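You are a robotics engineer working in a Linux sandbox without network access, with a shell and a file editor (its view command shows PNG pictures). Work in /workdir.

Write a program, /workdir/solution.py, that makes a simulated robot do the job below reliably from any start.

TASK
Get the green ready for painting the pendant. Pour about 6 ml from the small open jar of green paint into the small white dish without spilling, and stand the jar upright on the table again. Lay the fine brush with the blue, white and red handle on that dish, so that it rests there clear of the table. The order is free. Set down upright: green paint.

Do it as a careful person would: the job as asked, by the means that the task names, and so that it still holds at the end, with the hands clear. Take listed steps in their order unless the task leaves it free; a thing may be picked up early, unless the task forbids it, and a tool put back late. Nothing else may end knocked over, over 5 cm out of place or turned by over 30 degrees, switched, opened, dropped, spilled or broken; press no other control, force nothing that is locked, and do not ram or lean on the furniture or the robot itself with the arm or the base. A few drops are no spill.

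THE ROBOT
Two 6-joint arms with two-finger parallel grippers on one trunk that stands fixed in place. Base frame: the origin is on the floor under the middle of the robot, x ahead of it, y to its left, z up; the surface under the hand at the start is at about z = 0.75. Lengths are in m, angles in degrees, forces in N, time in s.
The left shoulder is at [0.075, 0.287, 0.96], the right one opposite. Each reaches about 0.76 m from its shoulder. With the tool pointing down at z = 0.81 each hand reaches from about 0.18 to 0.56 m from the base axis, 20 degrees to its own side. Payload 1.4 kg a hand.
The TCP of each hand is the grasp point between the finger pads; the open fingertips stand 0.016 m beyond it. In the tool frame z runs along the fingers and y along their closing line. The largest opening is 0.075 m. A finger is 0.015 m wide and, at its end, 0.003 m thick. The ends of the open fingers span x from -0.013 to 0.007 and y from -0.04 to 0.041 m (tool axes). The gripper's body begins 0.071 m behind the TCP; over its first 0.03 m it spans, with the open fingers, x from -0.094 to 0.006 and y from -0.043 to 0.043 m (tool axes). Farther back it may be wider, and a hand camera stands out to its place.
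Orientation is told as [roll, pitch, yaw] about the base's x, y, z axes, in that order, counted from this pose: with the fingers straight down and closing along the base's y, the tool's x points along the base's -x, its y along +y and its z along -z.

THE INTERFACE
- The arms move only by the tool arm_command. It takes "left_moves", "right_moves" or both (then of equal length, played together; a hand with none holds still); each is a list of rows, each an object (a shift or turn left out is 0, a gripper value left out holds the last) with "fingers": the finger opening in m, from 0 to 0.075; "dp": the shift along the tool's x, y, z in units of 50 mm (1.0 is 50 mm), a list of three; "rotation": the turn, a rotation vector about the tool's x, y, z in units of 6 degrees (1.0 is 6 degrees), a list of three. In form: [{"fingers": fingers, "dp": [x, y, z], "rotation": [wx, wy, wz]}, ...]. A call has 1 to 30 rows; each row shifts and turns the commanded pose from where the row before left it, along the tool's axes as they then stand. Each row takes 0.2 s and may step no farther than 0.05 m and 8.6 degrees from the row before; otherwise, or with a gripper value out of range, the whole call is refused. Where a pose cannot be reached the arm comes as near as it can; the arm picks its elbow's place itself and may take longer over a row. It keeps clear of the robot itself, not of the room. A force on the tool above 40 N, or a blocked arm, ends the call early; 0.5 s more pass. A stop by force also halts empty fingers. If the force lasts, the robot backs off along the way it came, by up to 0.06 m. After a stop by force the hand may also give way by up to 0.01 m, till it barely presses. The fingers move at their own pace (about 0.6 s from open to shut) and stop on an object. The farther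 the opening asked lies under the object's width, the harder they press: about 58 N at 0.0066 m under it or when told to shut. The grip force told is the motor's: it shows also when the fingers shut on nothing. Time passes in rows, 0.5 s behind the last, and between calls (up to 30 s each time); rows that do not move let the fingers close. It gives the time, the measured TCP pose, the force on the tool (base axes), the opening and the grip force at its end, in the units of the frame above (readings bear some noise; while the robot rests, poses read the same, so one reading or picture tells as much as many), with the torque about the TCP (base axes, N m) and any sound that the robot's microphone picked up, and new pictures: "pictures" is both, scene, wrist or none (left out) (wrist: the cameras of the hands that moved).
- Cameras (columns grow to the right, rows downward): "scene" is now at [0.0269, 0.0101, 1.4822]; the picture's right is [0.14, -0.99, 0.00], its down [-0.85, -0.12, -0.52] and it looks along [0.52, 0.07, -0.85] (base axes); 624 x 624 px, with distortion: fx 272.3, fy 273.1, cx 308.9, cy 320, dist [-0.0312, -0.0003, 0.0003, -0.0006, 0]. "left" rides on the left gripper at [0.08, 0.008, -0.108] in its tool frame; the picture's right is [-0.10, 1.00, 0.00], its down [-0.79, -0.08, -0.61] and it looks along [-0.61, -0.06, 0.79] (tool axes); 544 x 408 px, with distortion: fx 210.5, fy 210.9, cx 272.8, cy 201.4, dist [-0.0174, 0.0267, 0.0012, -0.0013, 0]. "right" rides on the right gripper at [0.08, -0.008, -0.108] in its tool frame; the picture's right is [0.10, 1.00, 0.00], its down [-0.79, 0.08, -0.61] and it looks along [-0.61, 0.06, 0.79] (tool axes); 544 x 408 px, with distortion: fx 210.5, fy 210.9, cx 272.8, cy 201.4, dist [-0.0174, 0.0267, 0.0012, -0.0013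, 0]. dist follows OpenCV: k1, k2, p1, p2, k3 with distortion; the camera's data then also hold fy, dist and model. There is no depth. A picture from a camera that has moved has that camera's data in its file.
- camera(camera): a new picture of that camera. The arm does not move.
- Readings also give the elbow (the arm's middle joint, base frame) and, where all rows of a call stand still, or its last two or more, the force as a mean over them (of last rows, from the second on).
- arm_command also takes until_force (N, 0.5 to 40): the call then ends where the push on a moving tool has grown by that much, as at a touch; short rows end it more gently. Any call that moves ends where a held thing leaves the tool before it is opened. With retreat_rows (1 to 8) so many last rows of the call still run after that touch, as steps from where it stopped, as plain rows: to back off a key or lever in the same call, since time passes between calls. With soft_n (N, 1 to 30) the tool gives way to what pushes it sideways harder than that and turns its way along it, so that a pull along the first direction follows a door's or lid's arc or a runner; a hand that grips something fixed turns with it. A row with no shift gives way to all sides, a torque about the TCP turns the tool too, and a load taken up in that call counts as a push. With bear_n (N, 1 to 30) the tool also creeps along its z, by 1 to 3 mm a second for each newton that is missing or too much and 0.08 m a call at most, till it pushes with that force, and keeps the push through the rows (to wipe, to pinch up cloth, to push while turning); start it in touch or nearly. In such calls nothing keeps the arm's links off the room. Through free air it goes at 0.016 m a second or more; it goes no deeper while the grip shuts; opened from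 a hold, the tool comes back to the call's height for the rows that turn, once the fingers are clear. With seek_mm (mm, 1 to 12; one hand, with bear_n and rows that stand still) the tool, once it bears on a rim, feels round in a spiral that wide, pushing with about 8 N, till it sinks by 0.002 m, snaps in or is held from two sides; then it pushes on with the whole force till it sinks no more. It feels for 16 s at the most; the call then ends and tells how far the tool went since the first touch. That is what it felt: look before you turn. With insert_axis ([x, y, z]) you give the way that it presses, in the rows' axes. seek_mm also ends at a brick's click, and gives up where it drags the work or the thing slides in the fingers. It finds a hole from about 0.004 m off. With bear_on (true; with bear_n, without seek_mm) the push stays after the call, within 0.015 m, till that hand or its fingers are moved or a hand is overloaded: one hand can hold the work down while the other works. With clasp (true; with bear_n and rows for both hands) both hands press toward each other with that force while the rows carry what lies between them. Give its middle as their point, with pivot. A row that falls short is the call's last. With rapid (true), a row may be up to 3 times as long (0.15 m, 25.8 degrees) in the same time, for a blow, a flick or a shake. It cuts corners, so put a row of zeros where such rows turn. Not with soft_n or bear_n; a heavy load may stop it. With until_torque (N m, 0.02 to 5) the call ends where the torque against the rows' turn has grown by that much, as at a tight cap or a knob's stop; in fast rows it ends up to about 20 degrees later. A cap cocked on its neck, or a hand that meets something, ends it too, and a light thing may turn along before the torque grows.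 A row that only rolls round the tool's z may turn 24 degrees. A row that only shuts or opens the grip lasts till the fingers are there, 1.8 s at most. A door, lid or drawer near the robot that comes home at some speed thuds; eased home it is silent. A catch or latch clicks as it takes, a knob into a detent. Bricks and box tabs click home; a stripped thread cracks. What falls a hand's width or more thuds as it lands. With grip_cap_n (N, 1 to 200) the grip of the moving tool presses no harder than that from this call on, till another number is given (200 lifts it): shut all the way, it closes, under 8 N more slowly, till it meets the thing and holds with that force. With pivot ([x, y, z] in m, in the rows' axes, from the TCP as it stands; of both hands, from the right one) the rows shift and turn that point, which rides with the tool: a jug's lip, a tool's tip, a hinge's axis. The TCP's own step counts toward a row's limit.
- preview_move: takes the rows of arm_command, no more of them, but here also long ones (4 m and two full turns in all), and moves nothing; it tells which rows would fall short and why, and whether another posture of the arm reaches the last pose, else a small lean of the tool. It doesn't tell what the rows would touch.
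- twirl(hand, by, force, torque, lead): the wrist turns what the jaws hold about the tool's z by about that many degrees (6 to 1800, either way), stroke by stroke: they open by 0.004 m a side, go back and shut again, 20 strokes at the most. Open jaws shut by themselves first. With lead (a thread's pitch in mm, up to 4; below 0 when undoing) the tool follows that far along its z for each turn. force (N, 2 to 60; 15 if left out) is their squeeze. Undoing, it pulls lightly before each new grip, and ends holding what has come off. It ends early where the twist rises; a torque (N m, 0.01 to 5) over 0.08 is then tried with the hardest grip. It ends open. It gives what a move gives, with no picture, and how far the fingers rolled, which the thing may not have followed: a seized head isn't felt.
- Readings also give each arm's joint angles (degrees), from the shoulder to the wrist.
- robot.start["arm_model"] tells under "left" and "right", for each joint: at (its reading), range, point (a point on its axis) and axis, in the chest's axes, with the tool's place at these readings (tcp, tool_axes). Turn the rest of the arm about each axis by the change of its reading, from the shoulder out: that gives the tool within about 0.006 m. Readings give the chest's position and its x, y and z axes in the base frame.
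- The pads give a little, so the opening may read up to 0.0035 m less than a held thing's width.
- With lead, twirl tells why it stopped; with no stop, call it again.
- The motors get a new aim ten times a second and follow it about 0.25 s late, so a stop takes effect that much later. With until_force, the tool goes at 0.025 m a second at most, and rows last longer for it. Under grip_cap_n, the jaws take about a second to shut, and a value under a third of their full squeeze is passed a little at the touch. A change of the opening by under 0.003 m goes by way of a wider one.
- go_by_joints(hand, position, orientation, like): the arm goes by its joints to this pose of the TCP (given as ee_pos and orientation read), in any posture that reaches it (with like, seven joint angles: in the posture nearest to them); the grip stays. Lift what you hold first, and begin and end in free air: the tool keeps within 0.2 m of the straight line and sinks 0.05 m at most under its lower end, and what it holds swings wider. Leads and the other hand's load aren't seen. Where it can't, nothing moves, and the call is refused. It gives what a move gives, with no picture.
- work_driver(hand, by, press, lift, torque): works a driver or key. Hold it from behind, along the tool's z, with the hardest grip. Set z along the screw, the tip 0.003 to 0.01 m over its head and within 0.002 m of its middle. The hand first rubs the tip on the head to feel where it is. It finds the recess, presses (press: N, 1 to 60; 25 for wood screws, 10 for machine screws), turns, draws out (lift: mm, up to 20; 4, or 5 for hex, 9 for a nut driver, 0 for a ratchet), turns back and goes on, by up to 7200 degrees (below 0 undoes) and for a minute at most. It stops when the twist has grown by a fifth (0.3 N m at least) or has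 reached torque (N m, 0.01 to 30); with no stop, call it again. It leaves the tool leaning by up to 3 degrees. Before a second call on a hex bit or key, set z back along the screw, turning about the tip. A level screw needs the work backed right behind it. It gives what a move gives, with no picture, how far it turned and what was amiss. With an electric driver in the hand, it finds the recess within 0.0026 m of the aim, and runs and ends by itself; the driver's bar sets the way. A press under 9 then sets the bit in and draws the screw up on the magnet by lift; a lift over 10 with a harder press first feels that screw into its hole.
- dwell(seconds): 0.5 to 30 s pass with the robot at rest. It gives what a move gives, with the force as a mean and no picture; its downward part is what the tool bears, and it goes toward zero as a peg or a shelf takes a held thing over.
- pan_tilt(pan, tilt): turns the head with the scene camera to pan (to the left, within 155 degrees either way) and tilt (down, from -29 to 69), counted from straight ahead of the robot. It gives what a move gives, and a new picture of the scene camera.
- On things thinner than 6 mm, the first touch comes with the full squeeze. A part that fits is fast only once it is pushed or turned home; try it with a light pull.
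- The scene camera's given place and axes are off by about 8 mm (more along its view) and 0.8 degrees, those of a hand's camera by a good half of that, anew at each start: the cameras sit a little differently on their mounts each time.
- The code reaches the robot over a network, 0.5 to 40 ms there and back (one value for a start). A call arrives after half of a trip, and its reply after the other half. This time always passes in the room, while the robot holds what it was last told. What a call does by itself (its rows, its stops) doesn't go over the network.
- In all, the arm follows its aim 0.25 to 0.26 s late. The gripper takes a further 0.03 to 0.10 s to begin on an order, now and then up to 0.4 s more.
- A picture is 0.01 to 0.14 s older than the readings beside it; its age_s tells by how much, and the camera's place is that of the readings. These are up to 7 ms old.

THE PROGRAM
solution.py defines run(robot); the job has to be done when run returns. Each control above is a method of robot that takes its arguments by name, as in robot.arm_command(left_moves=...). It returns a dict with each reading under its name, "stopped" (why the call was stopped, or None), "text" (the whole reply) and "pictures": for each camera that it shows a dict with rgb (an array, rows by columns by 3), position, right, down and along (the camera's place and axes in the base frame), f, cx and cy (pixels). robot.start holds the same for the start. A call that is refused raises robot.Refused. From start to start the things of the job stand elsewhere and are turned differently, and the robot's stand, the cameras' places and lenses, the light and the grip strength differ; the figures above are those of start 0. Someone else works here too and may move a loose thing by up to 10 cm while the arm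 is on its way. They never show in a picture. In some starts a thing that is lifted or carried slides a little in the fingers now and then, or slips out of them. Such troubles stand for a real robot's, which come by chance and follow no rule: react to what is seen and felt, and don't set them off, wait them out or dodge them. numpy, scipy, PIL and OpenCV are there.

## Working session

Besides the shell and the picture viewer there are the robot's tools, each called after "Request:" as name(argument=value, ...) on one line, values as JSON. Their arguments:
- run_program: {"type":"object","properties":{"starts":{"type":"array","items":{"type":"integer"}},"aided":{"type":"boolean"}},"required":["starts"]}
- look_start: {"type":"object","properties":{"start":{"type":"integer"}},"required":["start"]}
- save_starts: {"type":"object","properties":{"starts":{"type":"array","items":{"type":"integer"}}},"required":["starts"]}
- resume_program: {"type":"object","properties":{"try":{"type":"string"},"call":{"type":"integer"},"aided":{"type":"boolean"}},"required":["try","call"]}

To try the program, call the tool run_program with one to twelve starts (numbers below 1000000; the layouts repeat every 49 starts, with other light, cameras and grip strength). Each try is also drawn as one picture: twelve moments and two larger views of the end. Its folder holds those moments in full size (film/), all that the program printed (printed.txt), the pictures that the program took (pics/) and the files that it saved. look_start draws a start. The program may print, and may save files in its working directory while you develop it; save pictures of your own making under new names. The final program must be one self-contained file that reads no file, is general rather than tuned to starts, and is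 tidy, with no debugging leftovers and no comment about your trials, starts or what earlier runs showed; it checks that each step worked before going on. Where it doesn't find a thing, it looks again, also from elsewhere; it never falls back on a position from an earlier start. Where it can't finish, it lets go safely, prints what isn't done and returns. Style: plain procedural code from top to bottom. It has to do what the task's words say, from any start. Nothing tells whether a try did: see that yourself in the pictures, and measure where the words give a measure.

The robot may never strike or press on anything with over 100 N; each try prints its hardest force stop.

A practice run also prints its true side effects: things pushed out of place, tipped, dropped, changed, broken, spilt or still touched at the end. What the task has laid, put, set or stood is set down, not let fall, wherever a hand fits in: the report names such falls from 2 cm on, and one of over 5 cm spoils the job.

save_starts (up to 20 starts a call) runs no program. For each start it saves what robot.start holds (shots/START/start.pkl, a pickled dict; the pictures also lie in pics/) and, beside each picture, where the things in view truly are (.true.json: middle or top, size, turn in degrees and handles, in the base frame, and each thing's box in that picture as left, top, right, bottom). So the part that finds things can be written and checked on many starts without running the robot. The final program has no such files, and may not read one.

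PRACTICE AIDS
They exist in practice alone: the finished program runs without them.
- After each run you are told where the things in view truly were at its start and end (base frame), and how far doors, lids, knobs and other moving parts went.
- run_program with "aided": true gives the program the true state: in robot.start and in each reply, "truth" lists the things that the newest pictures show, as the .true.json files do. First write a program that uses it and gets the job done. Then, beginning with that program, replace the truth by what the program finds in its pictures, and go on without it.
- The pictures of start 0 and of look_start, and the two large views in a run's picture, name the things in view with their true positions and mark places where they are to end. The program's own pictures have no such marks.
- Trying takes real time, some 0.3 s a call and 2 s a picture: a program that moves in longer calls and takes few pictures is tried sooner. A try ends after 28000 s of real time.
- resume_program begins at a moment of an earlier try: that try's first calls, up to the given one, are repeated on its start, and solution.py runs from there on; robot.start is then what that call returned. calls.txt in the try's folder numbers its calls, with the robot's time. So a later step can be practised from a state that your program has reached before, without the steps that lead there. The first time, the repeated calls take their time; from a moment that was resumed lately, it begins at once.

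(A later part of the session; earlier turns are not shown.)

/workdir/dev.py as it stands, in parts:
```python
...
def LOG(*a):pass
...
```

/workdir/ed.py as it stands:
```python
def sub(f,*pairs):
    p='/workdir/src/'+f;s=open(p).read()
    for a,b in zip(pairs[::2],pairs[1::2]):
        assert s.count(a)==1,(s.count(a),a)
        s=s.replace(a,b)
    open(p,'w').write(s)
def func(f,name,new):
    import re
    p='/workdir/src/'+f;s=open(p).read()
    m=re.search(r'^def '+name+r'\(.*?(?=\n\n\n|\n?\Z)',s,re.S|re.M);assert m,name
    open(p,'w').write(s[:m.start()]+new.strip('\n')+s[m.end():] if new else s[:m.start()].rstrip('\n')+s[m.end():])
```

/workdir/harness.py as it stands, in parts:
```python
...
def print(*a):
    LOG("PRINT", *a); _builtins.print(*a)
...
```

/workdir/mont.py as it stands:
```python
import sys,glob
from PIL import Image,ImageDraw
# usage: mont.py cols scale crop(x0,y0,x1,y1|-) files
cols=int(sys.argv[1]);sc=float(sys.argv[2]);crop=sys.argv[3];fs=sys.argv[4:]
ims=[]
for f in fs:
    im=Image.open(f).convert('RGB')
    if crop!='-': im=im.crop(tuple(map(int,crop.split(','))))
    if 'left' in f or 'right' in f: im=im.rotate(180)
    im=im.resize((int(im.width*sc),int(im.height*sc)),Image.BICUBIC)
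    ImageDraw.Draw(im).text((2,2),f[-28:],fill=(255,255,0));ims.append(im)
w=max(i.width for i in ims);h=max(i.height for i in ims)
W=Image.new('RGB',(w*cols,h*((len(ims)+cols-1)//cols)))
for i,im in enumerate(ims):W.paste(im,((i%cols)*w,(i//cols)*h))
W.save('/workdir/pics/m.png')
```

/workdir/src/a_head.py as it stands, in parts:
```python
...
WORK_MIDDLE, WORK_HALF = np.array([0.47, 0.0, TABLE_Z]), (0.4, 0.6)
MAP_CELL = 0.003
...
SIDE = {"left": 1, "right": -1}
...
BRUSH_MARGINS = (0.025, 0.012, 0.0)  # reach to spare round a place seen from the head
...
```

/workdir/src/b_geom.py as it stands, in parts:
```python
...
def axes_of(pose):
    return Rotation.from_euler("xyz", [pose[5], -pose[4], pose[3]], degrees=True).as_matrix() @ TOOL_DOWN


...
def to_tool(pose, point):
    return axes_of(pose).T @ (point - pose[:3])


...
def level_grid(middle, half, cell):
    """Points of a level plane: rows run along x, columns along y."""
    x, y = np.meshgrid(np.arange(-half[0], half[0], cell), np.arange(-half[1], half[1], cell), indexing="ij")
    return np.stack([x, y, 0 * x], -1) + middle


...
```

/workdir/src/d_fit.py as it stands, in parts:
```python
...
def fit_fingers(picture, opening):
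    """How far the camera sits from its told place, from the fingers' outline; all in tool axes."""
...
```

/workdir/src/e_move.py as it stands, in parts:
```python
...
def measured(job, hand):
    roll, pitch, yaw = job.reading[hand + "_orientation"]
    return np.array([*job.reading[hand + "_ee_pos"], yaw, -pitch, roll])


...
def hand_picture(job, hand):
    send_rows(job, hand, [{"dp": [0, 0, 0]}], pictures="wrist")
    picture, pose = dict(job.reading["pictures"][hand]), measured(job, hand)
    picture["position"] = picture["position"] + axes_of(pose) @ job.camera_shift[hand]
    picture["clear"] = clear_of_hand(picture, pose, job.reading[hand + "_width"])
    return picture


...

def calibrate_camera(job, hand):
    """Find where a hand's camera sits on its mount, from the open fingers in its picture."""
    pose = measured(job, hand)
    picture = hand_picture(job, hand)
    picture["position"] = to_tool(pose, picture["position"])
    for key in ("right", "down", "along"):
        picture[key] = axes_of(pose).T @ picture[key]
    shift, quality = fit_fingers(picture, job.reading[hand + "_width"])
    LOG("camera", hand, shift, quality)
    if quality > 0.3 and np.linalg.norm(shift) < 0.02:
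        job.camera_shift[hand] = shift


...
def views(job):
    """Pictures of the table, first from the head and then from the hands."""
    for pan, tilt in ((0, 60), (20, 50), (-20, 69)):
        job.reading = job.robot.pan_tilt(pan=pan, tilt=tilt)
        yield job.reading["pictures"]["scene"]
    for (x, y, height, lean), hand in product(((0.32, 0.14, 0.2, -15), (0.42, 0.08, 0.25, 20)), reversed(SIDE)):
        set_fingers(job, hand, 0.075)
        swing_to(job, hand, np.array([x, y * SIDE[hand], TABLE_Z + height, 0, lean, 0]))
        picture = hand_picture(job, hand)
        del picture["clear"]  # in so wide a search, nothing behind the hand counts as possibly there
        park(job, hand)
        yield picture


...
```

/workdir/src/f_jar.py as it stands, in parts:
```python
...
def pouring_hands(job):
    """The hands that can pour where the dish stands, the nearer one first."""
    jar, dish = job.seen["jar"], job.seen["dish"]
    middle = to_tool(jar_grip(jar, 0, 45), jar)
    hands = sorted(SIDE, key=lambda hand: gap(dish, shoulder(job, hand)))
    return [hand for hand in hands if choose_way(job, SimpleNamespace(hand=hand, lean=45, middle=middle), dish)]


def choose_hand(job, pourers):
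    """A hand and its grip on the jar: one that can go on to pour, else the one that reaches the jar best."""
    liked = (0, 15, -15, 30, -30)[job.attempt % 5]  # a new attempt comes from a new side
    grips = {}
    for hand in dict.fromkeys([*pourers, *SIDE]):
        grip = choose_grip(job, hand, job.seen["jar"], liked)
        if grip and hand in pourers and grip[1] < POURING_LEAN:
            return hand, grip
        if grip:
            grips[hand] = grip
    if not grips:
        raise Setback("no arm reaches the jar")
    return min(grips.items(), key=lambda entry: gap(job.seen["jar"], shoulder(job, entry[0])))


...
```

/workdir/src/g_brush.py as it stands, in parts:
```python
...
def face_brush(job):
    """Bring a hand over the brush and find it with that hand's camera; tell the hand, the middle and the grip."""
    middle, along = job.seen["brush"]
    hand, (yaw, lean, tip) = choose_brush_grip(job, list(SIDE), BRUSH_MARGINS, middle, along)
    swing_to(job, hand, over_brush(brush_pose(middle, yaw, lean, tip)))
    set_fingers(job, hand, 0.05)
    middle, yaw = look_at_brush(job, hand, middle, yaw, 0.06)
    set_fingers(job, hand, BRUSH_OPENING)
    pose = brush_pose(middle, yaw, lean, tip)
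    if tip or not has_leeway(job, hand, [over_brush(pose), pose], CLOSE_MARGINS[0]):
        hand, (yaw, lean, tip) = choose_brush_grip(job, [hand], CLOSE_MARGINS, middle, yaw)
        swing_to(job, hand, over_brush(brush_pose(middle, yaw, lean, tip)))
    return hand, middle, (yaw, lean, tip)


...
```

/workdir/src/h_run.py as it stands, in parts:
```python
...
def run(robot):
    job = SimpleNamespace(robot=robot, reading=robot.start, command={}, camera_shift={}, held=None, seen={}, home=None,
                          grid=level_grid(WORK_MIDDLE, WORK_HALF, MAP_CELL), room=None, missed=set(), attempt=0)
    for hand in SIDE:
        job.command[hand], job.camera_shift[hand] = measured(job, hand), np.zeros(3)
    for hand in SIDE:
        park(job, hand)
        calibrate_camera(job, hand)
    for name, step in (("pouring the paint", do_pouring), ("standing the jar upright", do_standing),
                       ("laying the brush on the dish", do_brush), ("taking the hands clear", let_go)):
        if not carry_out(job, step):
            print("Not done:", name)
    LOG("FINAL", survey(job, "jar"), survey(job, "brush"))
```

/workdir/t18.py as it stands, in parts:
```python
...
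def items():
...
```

Request:
run_program(starts=[233,234,235,236,237,239,240,241,242,243,274,293])

```text
start 233: the program ran to its end; ended at 169 s after 182 calls; force stops 0; side effects: none; picture: runs/053_start233/film.png
truly, at the start (base frame, m): green paint jar middle [0.553, 0.028, 0.768], turned 98.0 degrees; mixing dish middle [0.257, 0.117, 0.763], turned 175.0 degrees; work table top [0.715, 0.0, 0.75], turned -90.0 degrees; fine paint brush middle [0.24, -0.191, 0.753], turned 46.0 degrees; flat paint brush middle [0.455, 0.335, 0.754], turned -98.0 degrees; resin brush middle [0.488, 0.335, 0.753], turned -94.0 degrees; half-painted pendant middle [0.5, -0.001, 0.751], turned -90.0 degrees; green paint jar lid middle [0.552, -0.097, 0.755], turned -90.0 degrees; wooden liner brush middle [0.465, -0.345, 0.753], turned 103.0 degrees; blue paint jar lid middle [0.575, -0.275, 0.785], turned -80.0 degrees; blue paint jar middle [0.575, -0.275, 0.768], turned -80.0 degrees
truly, at the end (base frame, m): green paint jar middle [0.559, 0.024, 0.768], turned 97.0 degrees; mixing dish middle [0.257, 0.117, 0.763], turned 175.0 degrees; work table top [0.715, 0.0, 0.75], turned -90.0 degrees; fine paint brush middle [0.259, 0.114, 0.778], turned -23.0 degrees; sponge middle [0.48, -0.5, 0.766]; flat paint brush middle [0.455, 0.335, 0.754], turned -98.0 degrees; yellow pendant middle [0.53, 0.56, 0.805], turned -90.0 degrees; wooden liner brush middle [0.465, -0.345, 0.753], turned 103.0 degrees; banding wheel middle [0.53, 0.56, 0.798], turned to -0.0 degrees (shut 0.0, open 360.0); resin brush middle [0.488, 0.335, 0.753], turned -94.0 degrees; pencil middle [0.43, 0.62, 0.754], turned -86.0 degrees; banding wheel base middle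 [0.53, 0.56, 0.768], turned -90.0 degrees; cotton bud middle [0.535, -0.36, 0.752], turned 70.0 degrees; cotton bud middle [0.558, -0.385, 0.752], turned 81.0 degrees; necklace middle [0.572, -0.462, 0.752], turned -90.0 degrees; blue paint jar lid middle [0.575, -0.275, 0.785], turned -80.0 degrees
truly, parts that move: banding wheel turns from 0 (shut) to 360 (open) degrees: -0 at the start, -0 to -0 on the way, -0 at the end

start 234: the program ran to its end; ended at 195 s after 218 calls; force stops 0; side effects: none; picture: runs/053_start234/film.png
truly, at the start (base frame, m): green paint jar middle [0.593, -0.175, 0.768], turned -44.0 degrees; mixing dish middle [0.326, 0.074, 0.763], turned 138.0 degrees; work table top [0.665, -0.05, 0.75], turned -90.0 degrees; fine paint brush middle [0.218, -0.12, 0.753], turned 102.0 degrees; wooden liner brush middle [0.415, -0.395, 0.753], turned 103.0 degrees; sponge middle [0.43, -0.55, 0.766]; flat paint brush middle [0.405, 0.285, 0.754], turned -98.0 degrees; half-painted pendant middle [0.45, -0.051, 0.751], turned -90.0 degrees; resin brush middle [0.438, 0.285, 0.753], turned -94.0 degrees; cotton bud middle [0.485, -0.41, 0.752], turned 70.0 degrees; cotton bud middle [0.508, -0.435, 0.752], turned 81.0 degrees; necklace middle [0.522, -0.512, 0.752], turned -90.0 degrees; blue paint jar lid middle [0.525, -0.325, 0.785], turned -80.0 degrees; blue paint jar middle [0.525, -0.325, 0.768], turned -80.0 degrees; green paint jar lid middle [0.502, -0.147, 0.755], turned -90.0 degrees; yellow paint jar lid middle [0.655, 0.078, 0.785], turned -68.0 degrees
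truly, at the end (base frame, m): green paint jar middle [0.603, -0.17, 0.768], turned -45.0 degrees; mixing dish middle [0.326, 0.074, 0.763], turned 139.0 degrees; work table top [0.665, -0.05, 0.75], turned -90.0 degrees; fine paint brush middle [0.328, 0.083, 0.778], turned 113.0 degrees; yellow pendant middle [0.48, 0.51, 0.805], turned -90.0 degrees; wooden liner brush middle [0.415, -0.395, 0.753], turned 103.0 degrees; banding wheel middle [0.48, 0.51, 0.798], turned to -0.0 degrees (shut 0.0, open 360.0); sponge middle [0.43, -0.55, 0.766]; cotton bud middle [0.485, -0.41, 0.752], turned 70.0 degrees; pencil middle [0.38, 0.57, 0.754], turned -86.0 degrees; banding wheel base middle [0.48, 0.51, 0.768], turned -90.0 degrees; cotton bud middle [0.508, -0.435, 0.752], turned 81.0 degrees; blue paint jar lid middle [0.525, -0.325, 0.785], turned -81.0 degrees; flat paint brush middle [0.405, 0.285, 0.754], turned -98.0 degrees; necklace middle [0.522, -0.512, 0.752], turned -90.0 degrees; resin brush middle [0.438, 0.285, 0.753], turned -94.0 degrees
truly, parts that move: banding wheel turns from 0 (shut) to 360 (open) degrees: -0 at the start, -0 to -0 on the way, -0 at the end

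start 235: the program ran to its end; ended at 223 s after 315 calls; force stops 0; side effects: none; picture: runs/053_start235/film.png
truly, at the start (base frame, m): green paint jar middle [0.661, -0.118, 0.768], turned -111.0 degrees; mixing dish middle [0.577, 0.096, 0.763], turned 129.0 degrees; work table top [0.765, 0.0, 0.75], turned -90.0 degrees; fine paint brush middle [0.44, -0.043, 0.753], turned -73.0 degrees; half-painted pendant middle [0.55, -0.002, 0.751], turned -90.0 degrees; flat paint brush middle [0.505, 0.335, 0.754], turned -98.0 degrees; wooden liner brush middle [0.515, -0.345, 0.753], turned 103.0 degrees; green paint jar lid middle [0.602, -0.097, 0.755], turned -90.0 degrees; resin brush middle [0.538, 0.335, 0.753], turned -94.0 degrees; blue paint jar lid middle [0.625, -0.275, 0.785], turned -80.0 degrees; blue paint jar middle [0.625, -0.275, 0.768], turned -80.0 degrees; cotton bud middle [0.585, -0.36, 0.752], turned 70.0 degrees
truly, at the end (base frame, m): green paint jar middle [0.553, -0.115, 0.768], turned -61.0 degrees; mixing dish middle [0.577, 0.095, 0.763], turned 132.0 degrees; work table top [0.765, 0.0, 0.75], turned -90.0 degrees; fine paint brush middle [0.582, 0.087, 0.778], turned -62.0 degrees; flat paint brush middle [0.505, 0.335, 0.754], turned -98.0 degrees; resin brush middle [0.538, 0.335, 0.753], turned -94.0 degrees; sponge middle [0.53, -0.5, 0.766]; yellow pendant middle [0.58, 0.56, 0.805], turned -90.0 degrees; banding wheel middle [0.58, 0.56, 0.798], turned to -0.0 degrees (shut 0.0, open 360.0); wooden liner brush middle [0.515, -0.345, 0.753], turned 103.0 degrees; pencil middle [0.48, 0.62, 0.754], turned -86.0 degrees; banding wheel base middle [0.58, 0.56, 0.768], turned -90.0 degrees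; cotton bud middle [0.585, -0.36, 0.752], turned 70.0 degrees; cotton bud middle [0.608, -0.385, 0.752], turned 81.0 degrees; necklace middle [0.622, -0.462, 0.752], turned -90.0 degrees; blue paint jar lid middle [0.625, -0.275, 0.785], turned -80.0 degrees
truly, parts that move: banding wheel turns from 0 (shut) to 360 (open) degrees: -0 at the start, -0 to -0 on the way, -0 at the end

start 236: the program ran to its end; ended at 206 s after 186 calls; force stops 0; side effects: none; picture: runs/053_start236/film.png
truly, at the start (base frame, m): green paint jar middle [0.595, -0.045, 0.768], turned -44.0 degrees; mixing dish middle [0.339, 0.159, 0.763], turned -93.0 degrees; work table top [0.665, 0.0, 0.75], turned -90.0 degrees; fine paint brush middle [0.416, -0.141, 0.753], turned -96.0 degrees; sponge middle [0.43, -0.5, 0.766]; flat paint brush middle [0.405, 0.335, 0.754], turned -98.0 degrees; wooden liner brush middle [0.415, -0.345, 0.753], turned 103.0 degrees; resin brush middle [0.438, 0.335, 0.753], turned -94.0 degrees; cotton bud middle [0.485, -0.36, 0.752], turned 70.0 degrees; cotton bud middle [0.508, -0.385, 0.752], turned 81.0 degrees; half-painted pendant middle [0.45, -0.001, 0.751], turned -90.0 degrees; necklace middle [0.522, -0.462, 0.752], turned -90.0 degrees; blue paint jar lid middle [0.525, -0.275, 0.785], turned -80.0 degrees; blue paint jar middle [0.525, -0.275, 0.768], turned -80.0 degrees; orange paint jar lid middle [0.664, 0.203, 0.785], turned -124.0 degrees; yellow paint jar lid middle [0.655, 0.128, 0.785], turned -68.0 degrees
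truly, at the end (base frame, m): green paint jar middle [0.597, -0.033, 0.768], turned -44.0 degrees; mixing dish middle [0.338, 0.159, 0.763], turned -95.0 degrees; work table top [0.665, 0.0, 0.75], turned -90.0 degrees; fine paint brush middle [0.346, 0.155, 0.778], turned -40.0 degrees; sponge middle [0.43, -0.5, 0.766]; yellow pendant middle [0.48, 0.56, 0.805], turned -90.0 degrees; wooden liner brush middle [0.415, -0.345, 0.753], turned 103.0 degrees; banding wheel middle [0.48, 0.56, 0.798], turned to -0.0 degrees (shut 0.0, open 360.0); flat paint brush middle [0.405, 0.335, 0.754], turned -98.0 degrees; resin brush middle [0.438, 0.335, 0.753], turned -94.0 degrees; cotton bud middle [0.485, -0.36, 0.752], turned 70.0 degrees; cotton bud middle [0.508, -0.385, 0.752], turned 81.0 degrees; banding wheel base middle [0.48, 0.56, 0.768], turned -90.0 degrees; necklace middle [0.522, -0.462, 0.752], turned -90.0 degrees; pencil middle [0.38, 0.62, 0.754], turned -86.0 degrees; blue paint jar lid middle [0.525, -0.275, 0.785], turned -80.0 degrees
truly, parts that move: banding wheel turns from 0 (shut) to 360 (open) degrees: -0 at the start, -0 to -0 on the way, -0 at the end

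start 237: the program ran to its end; ended at 194 s after 203 calls; force stops 0; side effects: none; picture: runs/053_start237/film.png
truly, at the start (base frame, m): green paint jar middle [0.588, -0.238, 0.768], turned -20.0 degrees; mixing dish middle [0.423, 0.087, 0.763], turned 164.0 degrees; work table top [0.765, -0.05, 0.75], turned -90.0 degrees; fine paint brush middle [0.443, -0.092, 0.753], turned 134.0 degrees; wooden liner brush middle [0.515, -0.395, 0.753], turned 103.0 degrees; sponge middle [0.53, -0.55, 0.766]; half-painted pendant middle [0.55, -0.052, 0.751], turned -90.0 degrees; flat paint brush middle [0.505, 0.285, 0.754], turned -98.0 degrees; cotton bud middle [0.585, -0.41, 0.752], turned 70.0 degrees; resin brush middle [0.538, 0.285, 0.753], turned -94.0 degrees; cotton bud middle [0.608, -0.435, 0.752], turned 81.0 degrees; necklace middle [0.622, -0.512, 0.752], turned -90.0 degrees; blue paint jar lid middle [0.625, -0.325, 0.785], turned -80.0 degrees; blue paint jar middle [0.625, -0.325, 0.768], turned -80.0 degrees
truly, at the end (base frame, m): green paint jar middle [0.593, -0.23, 0.768], turned -20.0 degrees; mixing dish middle [0.422, 0.087, 0.763], turned 161.0 degrees; work table top [0.765, -0.05, 0.75], turned -90.0 degrees; fine paint brush middle [0.417, 0.086, 0.778], turned 149.0 degrees; wooden liner brush middle [0.515, -0.395, 0.753], turned 103.0 degrees; pencil middle [0.48, 0.57, 0.754], turned -86.0 degrees; yellow pendant middle [0.58, 0.51, 0.805], turned -90.0 degrees; banding wheel middle [0.58, 0.51, 0.798], turned to -0.0 degrees (shut 0.0, open 360.0); sponge middle [0.53, -0.55, 0.766]; flat paint brush middle [0.505, 0.285, 0.754], turned -98.0 degrees; banding wheel base middle [0.58, 0.51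, 0.768], turned -90.0 degrees; resin brush middle [0.538, 0.285, 0.753], turned -94.0 degrees; cotton bud middle [0.585, -0.41, 0.752], turned 70.0 degrees; cotton bud middle [0.608, -0.435, 0.752], turned 81.0 degrees; blue paint jar lid middle [0.625, -0.325, 0.785], turned -80.0 degrees; necklace middle [0.622, -0.512, 0.752], turned -90.0 degrees
truly, parts that move: banding wheel turns from 0 (shut) to 360 (open) degrees: -0 at the start, -0 to -0 on the way, -0 at the end

start 239: the program ran to its end; ended at 240 s after 465 calls; force stops 0; side effects: none; picture: runs/053_start239/film.png
truly, at the start (base frame, m): green paint jar middle [0.632, -0.057, 0.768], turned 84.0 degrees; mixing dish middle [0.465, 0.178, 0.763], turned 116.0 degrees; work table top [0.715, 0.0, 0.75], turned -90.0 degrees; fine paint brush middle [0.309, -0.161, 0.753], turned -63.0 degrees; sponge middle [0.48, -0.5, 0.766]; wooden liner brush middle [0.465, -0.345, 0.753], turned 103.0 degrees; cotton bud middle [0.535, -0.36, 0.752], turned 70.0 degrees; flat paint brush middle [0.455, 0.335, 0.754], turned -98.0 degrees; cotton bud middle [0.558, -0.385, 0.752], turned 81.0 degrees; resin brush middle [0.488, 0.335, 0.753], turned -94.0 degrees; necklace middle [0.572, -0.462, 0.752], turned -90.0 degrees; blue paint jar lid middle [0.575, -0.275, 0.785], turned -80.0 degrees; blue paint jar middle [0.575, -0.275, 0.768], turned -80.0 degrees; half-painted pendant middle [0.5, -0.001, 0.751], turned -90.0 degrees; water glass middle [0.65, -0.365, 0.787], turned -90.0 degrees
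truly, at the end (base frame, m): green paint jar middle [0.597, 0.003, 0.768], turned 90.0 degrees; mixing dish middle [0.465, 0.175, 0.763], turned 125.0 degrees; work table top [0.715, 0.0, 0.75], turned -90.0 degrees; fine paint brush middle [0.462, 0.18, 0.778], turned -32.0 degrees; sponge middle [0.48, -0.5, 0.766]; flat paint brush middle [0.455, 0.335, 0.754], turned -98.0 degrees; yellow pendant middle [0.53, 0.56, 0.805], turned -90.0 degrees; wooden liner brush middle [0.465, -0.345, 0.753], turned 103.0 degrees; banding wheel middle [0.53, 0.56, 0.798], turned to -0.0 degrees (shut 0.0, open 360.0); resin brush middle [0.488, 0.335, 0.753], turned -94.0 degrees; pencil middle [0.43, 0.62, 0.754], turned -86.0 degrees; banding wheel base middle [0.53, 0.56, 0.768], turned -90.0 degrees; cotton bud middle [0.535, -0.36, 0.752], turned 70.0 degrees; cotton bud middle [0.558, -0.385, 0.752], turned 81.0 degrees; necklace middle [0.572, -0.462, 0.752], turned -90.0 degrees; blue paint jar lid middle [0.575, -0.275, 0.785], turned -80.0 degrees
truly, parts that move: banding wheel turns from 0 (shut) to 360 (open) degrees: -0 at the start, -0 to -0 on the way, -0 at the end
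Setback: the jar is not standing where it was expected
Setback: the jar is not standing where it was expected
Setback: the jar is not standing where it was expected
Setback: the jar is not standing where it was expected
Setback: the jar is not standing where it was expected
Setback: the jar is not standing where it was expected
Setback: the jar is not standing where it was expected
Not done: pouring the paint

start 240: the program ran to its end; ended at 212 s after 179 calls; force stops 0; side effects: none; picture: runs/053_start240/film.png
truly, at the start (base frame, m): green paint jar middle [0.479, -0.064, 0.768], turned -137.0 degrees; mixing dish middle [0.341, 0.113, 0.763], turned 1.0 degrees; work table top [0.765, 0.0, 0.75], turned -90.0 degrees; fine paint brush middle [0.368, -0.154, 0.753], turned -9.0 degrees; half-painted pendant middle [0.55, -0.001, 0.751], turned -90.0 degrees; sponge middle [0.53, -0.5, 0.766]; flat paint brush middle [0.505, 0.335, 0.754], turned -98.0 degrees; wooden liner brush middle [0.515, -0.345, 0.753], turned 103.0 degrees; resin brush middle [0.538, 0.335, 0.753], turned -94.0 degrees; cotton bud middle [0.585, -0.36, 0.752], turned 70.0 degrees; green paint jar lid middle [0.602, -0.097, 0.755], turned -90.0 degrees; cotton bud middle [0.608, -0.385, 0.752], turned 81.0 degrees; necklace middle [0.622, -0.462, 0.752], turned -90.0 degrees
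truly, at the end (base frame, m): green paint jar middle [0.482, -0.065, 0.768], turned -137.0 degrees; mixing dish middle [0.341, 0.113, 0.763], turned 2.0 degrees; work table top [0.765, 0.0, 0.75], turned -90.0 degrees; fine paint brush middle [0.338, 0.11, 0.778], turned -26.0 degrees; flat paint brush middle [0.505, 0.335, 0.754], turned -98.0 degrees; sponge middle [0.53, -0.5, 0.766]; resin brush middle [0.538, 0.335, 0.753], turned -94.0 degrees; yellow pendant middle [0.58, 0.56, 0.805], turned -90.0 degrees; banding wheel middle [0.58, 0.56, 0.798], turned to -0.0 degrees (shut 0.0, open 360.0); wooden liner brush middle [0.515, -0.345, 0.753], turned 103.0 degrees; pencil middle [0.48, 0.62, 0.754], turned -86.0 degrees; banding wheel base middle [0.58, 0.56, 0.768], turned -90.0 degrees; cotton bud middle [0.585, -0.36, 0.752], turned 70.0 degrees; cotton bud middle [0.608, -0.385, 0.752], turned 81.0 degrees; necklace middle [0.622, -0.462, 0.752], turned -90.0 degrees; blue paint jar lid middle [0.625, -0.275, 0.785], turned -80.0 degrees
truly, parts that move: banding wheel turns from 0 (shut) to 360 (open) degrees: -0 at the start, -0 to -0 on the way, -0 at the end
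Setback: the brush is not where it was expected

start 241: the program ran to its end; ended at 176 s after 196 calls; force stops 0; side effects: none; picture: runs/053_start241/film.png
truly, at the start (base frame, m): green paint jar middle [0.436, -0.086, 0.768], turned -36.0 degrees; mixing dish middle [0.41, 0.159, 0.763], turned -142.0 degrees; work table top [0.715, 0.0, 0.75], turned -90.0 degrees; fine paint brush middle [0.227, 0.006, 0.753], turned 64.0 degrees; flat paint brush middle [0.455, 0.335, 0.754], turned -98.0 degrees; wooden liner brush middle [0.465, -0.345, 0.753], turned 103.0 degrees; sponge middle [0.48, -0.5, 0.766]; resin brush middle [0.488, 0.335, 0.753], turned -94.0 degrees; cotton bud middle [0.535, -0.36, 0.752], turned 70.0 degrees; cotton bud middle [0.558, -0.385, 0.752], turned 81.0 degrees; half-painted pendant middle [0.5, -0.001, 0.751], turned -90.0 degrees; necklace middle [0.572, -0.462, 0.752], turned -90.0 degrees; blue paint jar lid middle [0.575, -0.275, 0.785], turned -80.0 degrees; blue paint jar middle [0.575, -0.275, 0.768], turned -80.0 degrees; water glass middle [0.65, -0.365, 0.787], turned -90.0 degrees; orange paint jar lid middle [0.714, 0.203, 0.785], turned -124.0 degrees
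truly, at the end (base frame, m): green paint jar middle [0.439, -0.091, 0.768], turned -37.0 degrees; mixing dish middle [0.41, 0.159, 0.763], turned -142.0 degrees; work table top [0.715, 0.0, 0.75], turned -90.0 degrees; fine paint brush middle [0.416, 0.158, 0.778], turned -27.0 degrees; sponge middle [0.48, -0.5, 0.766]; wooden liner brush middle [0.465, -0.345, 0.753], turned 103.0 degrees; flat paint brush middle [0.455, 0.335, 0.754], turned -98.0 degrees; yellow pendant middle [0.53, 0.56, 0.805], turned -90.0 degrees; banding wheel middle [0.53, 0.56, 0.798], turned to -0.0 degrees (shut 0.0, open 360.0); resin brush middle [0.488, 0.335, 0.753], turned -94.0 degrees; pencil middle [0.43, 0.62, 0.754], turned -86.0 degrees; cotton bud middle [0.535, -0.36, 0.752], turned 70.0 degrees; banding wheel base middle [0.53, 0.56, 0.768], turned -90.0 degrees; cotton bud middle [0.558, -0.385, 0.752], turned 81.0 degrees; necklace middle [0.572, -0.462, 0.752], turned -90.0 degrees; blue paint jar lid middle [0.575, -0.275, 0.785], turned -80.0 degrees
truly, parts that move: banding wheel turns from 0 (shut) to 360 (open) degrees: -0 at the start, -0 to -0 on the way, -0 at the end

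start 242: the program ran to its end; ended at 213 s after 275 calls; force stops 0; side effects: none; picture: runs/053_start242/film.png
truly, at the start (base frame, m): green paint jar middle [0.602, -0.109, 0.768], turned -145.0 degrees; mixing dish middle [0.447, 0.128, 0.763], turned -161.0 degrees; work table top [0.865, -0.05, 0.75], turned -90.0 degrees; fine paint brush middle [0.395, -0.038, 0.753], turned 27.0 degrees; flat paint brush middle [0.605, 0.285, 0.754], turned -98.0 degrees; wooden liner brush middle [0.615, -0.395, 0.753], turned 103.0 degrees; sponge middle [0.63, -0.55, 0.766]; resin brush middle [0.638, 0.285, 0.753], turned -94.0 degrees
truly, at the end (base frame, m): green paint jar middle [0.576, -0.038, 0.768], turned -118.0 degrees; mixing dish middle [0.447, 0.128, 0.763], turned -161.0 degrees; work table top [0.865, -0.05, 0.75], turned -90.0 degrees; fine paint brush middle [0.451, 0.128, 0.778], turned 40.0 degrees; wooden liner brush middle [0.615, -0.395, 0.753], turned 103.0 degrees; pencil middle [0.58, 0.57, 0.754], turned -86.0 degrees; sponge middle [0.63, -0.55, 0.766]; yellow pendant middle [0.68, 0.51, 0.805], turned -90.0 degrees; flat paint brush middle [0.605, 0.285, 0.754], turned -98.0 degrees; banding wheel middle [0.68, 0.51, 0.798], turned to -0.0 degrees (shut 0.0, open 360.0); resin brush middle [0.638, 0.285, 0.753], turned -94.0 degrees; cotton bud middle [0.685, -0.41, 0.752], turned 70.0 degrees; banding wheel base middle [0.68, 0.51, 0.768], turned -90.0 degrees
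truly, parts that move: banding wheel turns from 0 (shut) to 360 (open) degrees: -0 at the start, -0 to -0 on the way, -0 at the end

start 243: the program ran to its end; ended at 201 s after 203 calls; force stops 0; side effects: none; picture: runs/053_start243/film.png
truly, at the start (base frame, m): green paint jar middle [0.672, -0.046, 0.768], turned 138.0 degrees; mixing dish middle [0.348, 0.095, 0.763], turned 150.0 degrees; work table top [0.715, 0.0, 0.75], turned -90.0 degrees; fine paint brush middle [0.403, -0.162, 0.753], turned -126.0 degrees; half-painted pendant middle [0.5, -0.001, 0.751], turned -90.0 degrees; flat paint brush middle [0.455, 0.335, 0.754], turned -98.0 degrees; green paint jar lid middle [0.552, -0.097, 0.755], turned -90.0 degrees; wooden liner brush middle [0.465, -0.345, 0.753], turned 103.0 degrees; resin brush middle [0.488, 0.335, 0.753], turned -94.0 degrees; blue paint jar lid middle [0.575, -0.275, 0.785], turned -80.0 degrees; blue paint jar middle [0.575, -0.275, 0.768], turned -80.0 degrees; cotton bud middle [0.535, -0.36, 0.752], turned 70.0 degrees; red and white earring middle [0.647, -0.174, 0.751], turned 122.0 degrees; cotton bud middle [0.558, -0.385, 0.752], turned 81.0 degrees; yellow paint jar lid middle [0.705, 0.128, 0.785], turned -68.0 degrees
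truly, at the end (base frame, m): green paint jar middle [0.677, -0.04, 0.768], turned 139.0 degrees; mixing dish middle [0.348, 0.095, 0.763], turned 150.0 degrees; work table top [0.715, 0.0, 0.75], turned -90.0 degrees; fine paint brush middle [0.36, 0.089, 0.778], turned -37.0 degrees; sponge middle [0.48, -0.5, 0.766]; wooden liner brush middle [0.465, -0.345, 0.753], turned 103.0 degrees; flat paint brush middle [0.455, 0.335, 0.754], turned -98.0 degrees; yellow pendant middle [0.53, 0.56, 0.805], turned -90.0 degrees; banding wheel middle [0.53, 0.56, 0.798], turned to -0.0 degrees (shut 0.0, open 360.0); resin brush middle [0.488, 0.335, 0.753], turned -94.0 degrees; pencil middle [0.43, 0.62, 0.754], turned -86.0 degrees; cotton bud middle [0.535, -0.36, 0.752], turned 70.0 degrees; banding wheel base middle [0.53, 0.56, 0.768], turned -90.0 degrees; cotton bud middle [0.558, -0.385, 0.752], turned 81.0 degrees; necklace middle [0.572, -0.462, 0.752], turned -90.0 degrees; blue paint jar lid middle [0.575, -0.275, 0.785], turned -80.0 degrees
truly, parts that move: banding wheel turns from 0 (shut) to 360 (open) degrees: -0 at the start, -0 to -0 on the way, -0 at the end
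Setback: the brush is not where it was expected

start 274: the program ran to its end; ended at 184 s after 186 calls; force stops 0; side effects: none; picture: runs/053_start274/film.png
truly, at the start (base frame, m): green paint jar middle [0.563, -0.241, 0.768], turned -22.0 degrees; mixing dish middle [0.48, 0.071, 0.763], turned 158.0 degrees; work table top [0.765, -0.05, 0.75], turned -90.0 degrees; fine paint brush middle [0.321, -0.148, 0.753], turned -115.0 degrees; flat paint brush middle [0.505, 0.285, 0.754], turned -98.0 degrees; resin brush middle [0.538, 0.285, 0.753], turned -94.0 degrees; wooden liner brush middle [0.515, -0.395, 0.753], turned 103.0 degrees; sponge middle [0.53, -0.55, 0.766]; half-painted pendant middle [0.55, -0.052, 0.751], turned -90.0 degrees; cotton bud middle [0.585, -0.41, 0.752], turned 70.0 degrees; cotton bud middle [0.608, -0.435, 0.752], turned 81.0 degrees; necklace middle [0.622, -0.512, 0.752], turned -90.0 degrees
truly, at the end (base frame, m): green paint jar middle [0.568, -0.236, 0.768], turned -22.0 degrees; mixing dish middle [0.478, 0.071, 0.763], turned 150.0 degrees; work table top [0.765, -0.05, 0.75], turned -90.0 degrees; fine paint brush middle [0.483, 0.068, 0.778], turned -54.0 degrees; wooden liner brush middle [0.515, -0.395, 0.753], turned 103.0 degrees; pencil middle [0.48, 0.57, 0.754], turned -86.0 degrees; yellow pendant middle [0.58, 0.51, 0.805], turned -90.0 degrees; banding wheel middle [0.58, 0.51, 0.798], turned to -0.0 degrees (shut 0.0, open 360.0); sponge middle [0.53, -0.55, 0.766]; flat paint brush middle [0.505, 0.285, 0.754], turned -98.0 degrees; banding wheel base middle [0.58, 0.51, 0.768], turned -90.0 degrees; resin brush middle [0.538, 0.285, 0.753], turned -94.0 degrees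; cotton bud middle [0.585, -0.41, 0.752], turned 70.0 degrees; cotton bud middle [0.608, -0.435, 0.752], turned 81.0 degrees; blue paint jar lid middle [0.625, -0.325, 0.785], turned -80.0 degrees; necklace middle [0.622, -0.512, 0.752], turned -90.0 degrees
truly, parts that move: banding wheel turns from 0 (shut) to 360 (open) degrees: -0 at the start, -0 to -0 on the way, -0 at the end

start 293: the program ran to its end; ended at 182 s after 161 calls; force stops 0; side effects: none; picture: runs/053_start293/film.png
truly, at the start (base frame, m): green paint jar middle [0.63, 0.192, 0.768], turned -102.0 degrees; mixing dish middle [0.371, -0.014, 0.763], turned -67.0 degrees; fine paint brush middle [0.506, -0.188, 0.753], turned -28.0 degrees; flat paint brush middle [0.297, 0.346, 0.754], turned -53.0 degrees; resin brush middle [0.32, 0.37, 0.753], turned -49.0 degrees; half-painted pendant middle [0.567, 0.141, 0.751], turned -45.0 degrees; green paint jar lid middle [0.671, 0.11, 0.755], turned -45.0 degrees; yellow paint jar lid middle [0.62, 0.377, 0.785], turned -23.0 degrees
truly, at the end (base frame, m): green paint jar middle [0.639, 0.185, 0.768], turned -103.0 degrees; mixing dish middle [0.371, -0.014, 0.763], turned -67.0 degrees; work table top [0.718, 0.293, 0.75], turned -45.0 degrees; fine paint brush middle [0.371, -0.011, 0.778], turned 13.0 degrees; resin brush middle [0.32, 0.37, 0.753], turned -49.0 degrees; flat paint brush middle [0.297, 0.346, 0.754], turned -53.0 degrees; yellow pendant middle [0.191, 0.559, 0.805], turned -45.0 degrees; square pendant blank middle [0.382, 0.537, 0.752], turned -39.0 degrees; banding wheel middle [0.191, 0.559, 0.798], turned to -0.0 degrees (shut 0.0, open 360.0); brush pot middle [0.53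, 0.53, 0.797], turned -45.0 degrees; banding wheel base middle [0.191, 0.559, 0.768], turned -45.0 degrees; orange paint jar lid middle [0.573, 0.436, 0.785], turned -79.0 degrees; square pendant blank middle [0.435, 0.605, 0.752], turned -54.0 degrees; round pendant blank middle [0.339, 0.651, 0.751], turned -30.0 degrees; orange paint jar middle [0.573, 0.436, 0.768], turned -79.0 degrees; yellow paint jar lid middle [0.62, 0.377, 0.785], turned -23.0 degrees
truly, parts that move: banding wheel turns from 0 (shut) to 360 (open) degrees: -0 at the start, -0 to -0 on the way, -0 at the end
```

```bash
cd /workdir; p=runs/053_start239/pics; ls $p/*.png | xargs -n1 basename | tr '\n' ' '; python mont.py 4 0.75 - $(ls $p/*left.png $p/*right.png | sort | sed -n 5,16p)
```

```text
000_left.png 000_right.png 000_scene.png 002_left.png 005_right.png 006_scene.png 050_right.png 060_right.png 065_right.png 070_right.png 076_right.png 079_right.png 082_right.png 102_right.png 104_scene.png 138_left.png 143_scene.png 177_left.png 182_scene.png 216_left.png 221_scene.png 255_left.png 260_scene.png 295_left.png 300_scene.png 333_left.png 338_scene.png 371_left.png 374_scene.png 393_right.png 396_scene.png 438_right.png 444_right.png 446_right.png 474_right.png 476_right.png 488_right.png 
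```

View /workdir/pics/m.png

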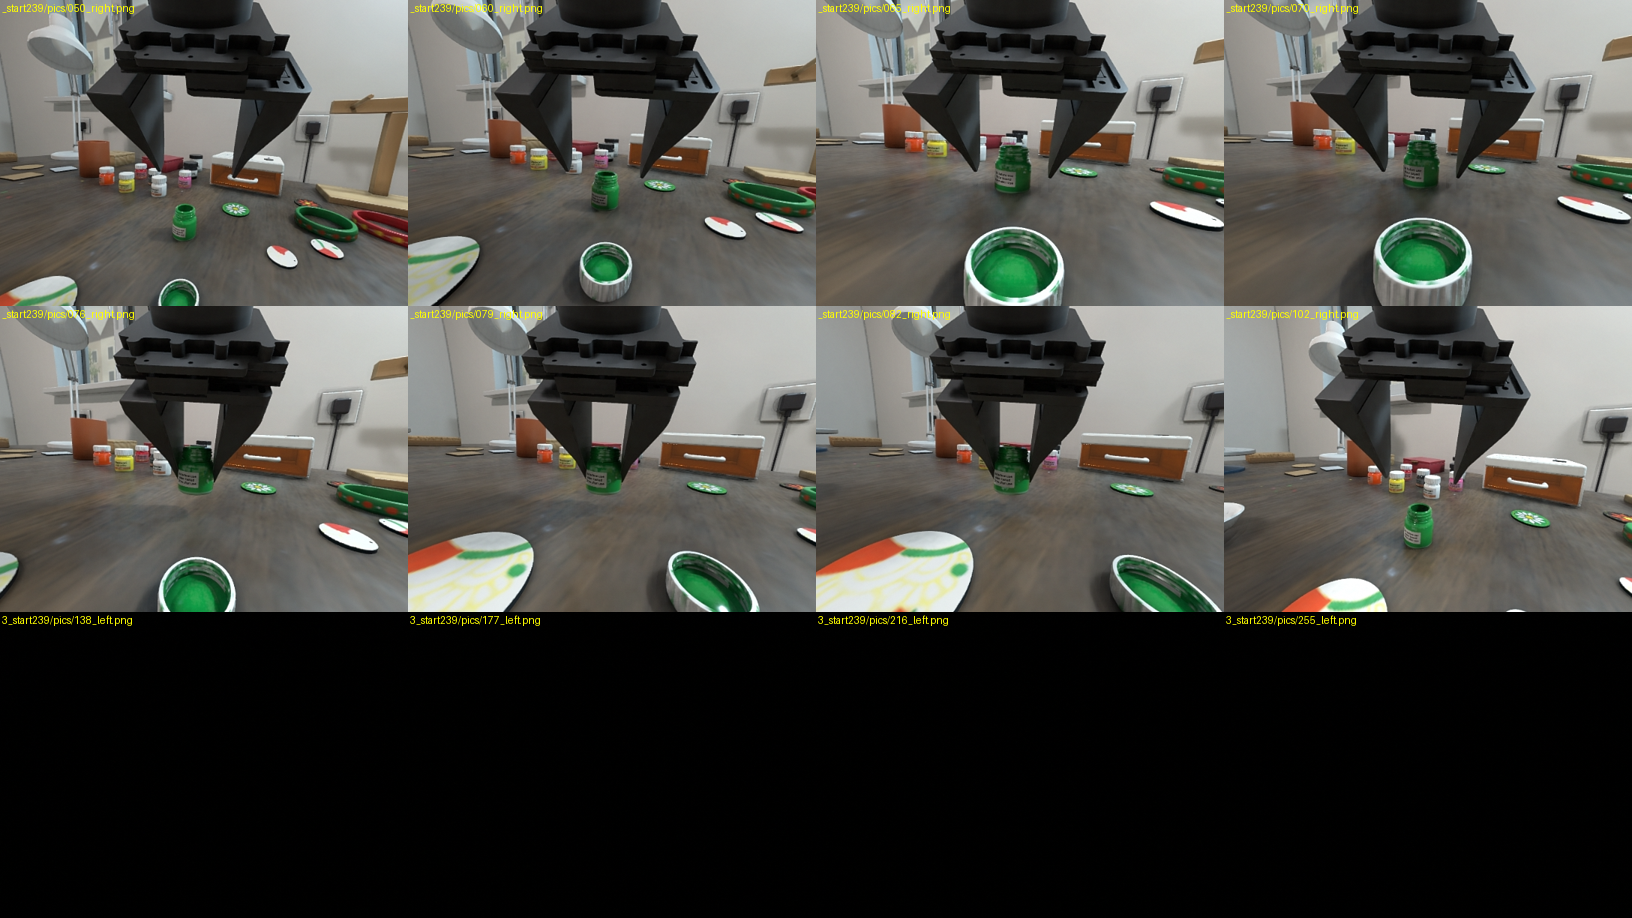

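```bash
cd /workdir; python - <<'E'
import cv2,glob,numpy as np,collections
for f in sorted(glob.glob('runs/053_start239/pics/*left.png')):
    im=cv2.imread(f);print(f[-12:],im.mean().round(2),im.max(),np.percentile(im,99.9))
print(open('runs/053_start239/pics/000_left.json').read())
seen={}
for f in glob.glob('runs/*/pics/000_*.png')+glob.glob('shots/*/pics/000_*.png'):
    k=(f.split('/')[1].split('start')[-1],f.split('_')[-1])
    if k not in seen: seen[k]=cv2.imread(f).mean()
print(len(seen)//3,sorted((round(v,1),k) for k,v in seen.items())[:8])
E
python mont.py 3 1 - runs/053_start239/pics/000_left.png runs/053_start239/pics/002_left.png runs/053_start239/pics/000_right.png
```

```text
000_left.png 0.26 3 2.0
002_left.png 0.26 3 2.0
138_left.png 0.26 3 2.0
177_left.png 0.26 3 2.0
216_left.png 0.26 4 2.0
255_left.png 0.26 3 2.0
295_left.png 0.26 3 2.0
333_left.png 0.26 4 2.0
371_left.png 0.26 3 2.0
{"position": [0.1946, 0.1995, 1.1261], "right": [0.0979, 0.9952, -0.0046], "down": [0.786, -0.0745, 0.6137], "along": [0.6105, -0.0636, -0.7895], "f": 210.5, "cx": 272.8, "cy": 201.4, "fy": 210.9, "dist": [-0.0174, 0.0267, 0.0012, -0.0013, 0], "model": "radial", "age_s": 0.027}
148 [(np.float64(0.3), ('239', 'left.png')), (np.float64(61.9), ('29', 'right.png')), (np.float64(68.0), ('21', 'left.png')), (np.float64(69.8), ('305', 'left.png')), (np.float64(70.3), ('33', 'right.png')), (np.float64(70.8), ('20', 'left.png')), (np.float64(71.5), ('146', 'left.png')), (np.float64(71.9), ('27', 'right.png'))]
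```

View /workdir/pics/m.png

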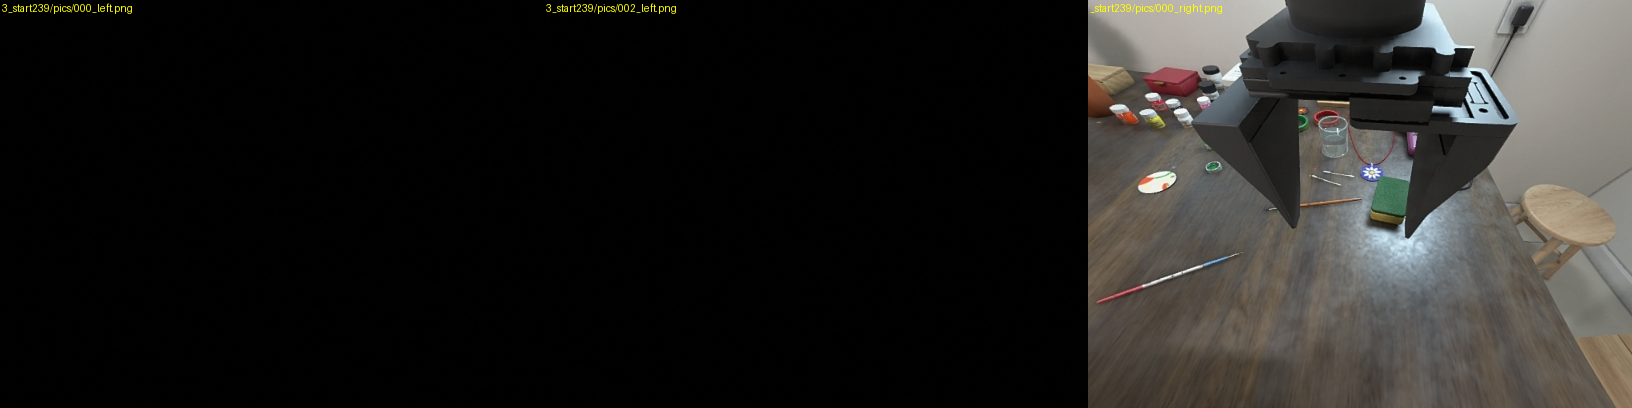

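```bash
cd /workdir; cp -r src old/src7; cat > e1.py <<'E'
from ed import *
func('e_move.py','calibrate_camera','''def check_camera(job, hand):
    """See that a hand's camera works, and find where it sits on its mount from the open fingers in its picture."""
    pose = measured(job, hand)
    picture = hand_picture(job, hand)
    if picture["rgb"].std() < 5:
        print(f"The {hand} hand is left out: its camera shows nothing")
        return
    job.hands.append(hand)
    picture["position"] = to_tool(pose, picture["position"])
    for key in ("right", "down", "along"):
        picture[key] = axes_of(pose).T @ picture[key]
    shift, quality = fit_fingers(picture, job.reading[hand + "_width"])
    LOG("camera", hand, shift, quality)
    if quality > 0.3 and np.linalg.norm(shift) < 0.02:
        job.camera_shift[hand] = shift
''')
sub('e_move.py','''    for (x, y, height, lean), hand in product(((0.32, 0.14, 0.2, -15), (0.42, 0.08, 0.25, 20)), reversed(SIDE)):''',
'''    for (x, y, height, lean), hand in product(((0.32, 0.14, 0.2, -15), (0.42, 0.08, 0.25, 20)), job.hands[::-1]):''')
sub('f_jar.py','sorted(SIDE, key','sorted(job.hands, key','[*pourers, *SIDE]','[*pourers, *job.hands]')
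sub('g_brush.py','list(SIDE), BRUSH_MARGINS','job.hands, BRUSH_MARGINS')
sub('h_run.py','calibrate_camera(job','check_camera(job','''    job = SimpleNamespace(robot=robot, reading=robot.start, command={}, camera_shift={}, held=None, seen={}, home=None,
                          grid=level_grid(WORK_MIDDLE, WORK_HALF, MAP_CELL), room=None, missed=set(), attempt=0)''',
'''    job = SimpleNamespace(robot=robot, reading=robot.start, hands=[], command={}, camera_shift={}, held=None,
                          seen={}, home=None, grid=level_grid(WORK_MIDDLE, WORK_HALF, MAP_CELL), room=None,
                          missed=set(), attempt=0)''')
E
python e1.py; grep -n "SIDE" src/*.py | cut -c1-150; python check.py 053
```

```text
src/a_head.py:47:SIDE = {"left": 1, "right": -1}
src/e_move.py:165:    rest = np.array([0.34, 0.44 * SIDE[hand], TABLE_Z + 0.27, 0, 50, 0])
src/e_move.py:198:        swing_to(job, hand, np.array([x, y * SIDE[hand], TABLE_Z + height, 0, lean, 0]))
src/e_move.py:207:    for hand in SIDE:
src/f_jar.py:234:    roll = np.interp(tilt, [roll_from, 45 + roll_from / 2], [0, SIDE[held.hand] * roll])
src/h_run.py:14:    for hand in SIDE:
src/h_run.py:37:    for hand in SIDE:
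src/h_run.py:39:    for hand in SIDE:
233 1392.5 /099_left.png | dwells 2
234 1520.25 100_right.png | dwells 2
235 1365.25 /209_left.png | dwells 2
236 1166.5 /087_left.png | dwells 4
237 1401.25 098_right.png | dwells 2
239 no pool found
dwells 0
240 1155.25 /075_left.png | dwells 4
241 1456.25 /099_left.png | dwells 2
242 1465.75 /188_left.png | dwells 2
243 1302.75 098_right.png | dwells 2
274 1483.25 096_right.png | dwells 2
293 1467.0 /083_left.png | dwells 2
```

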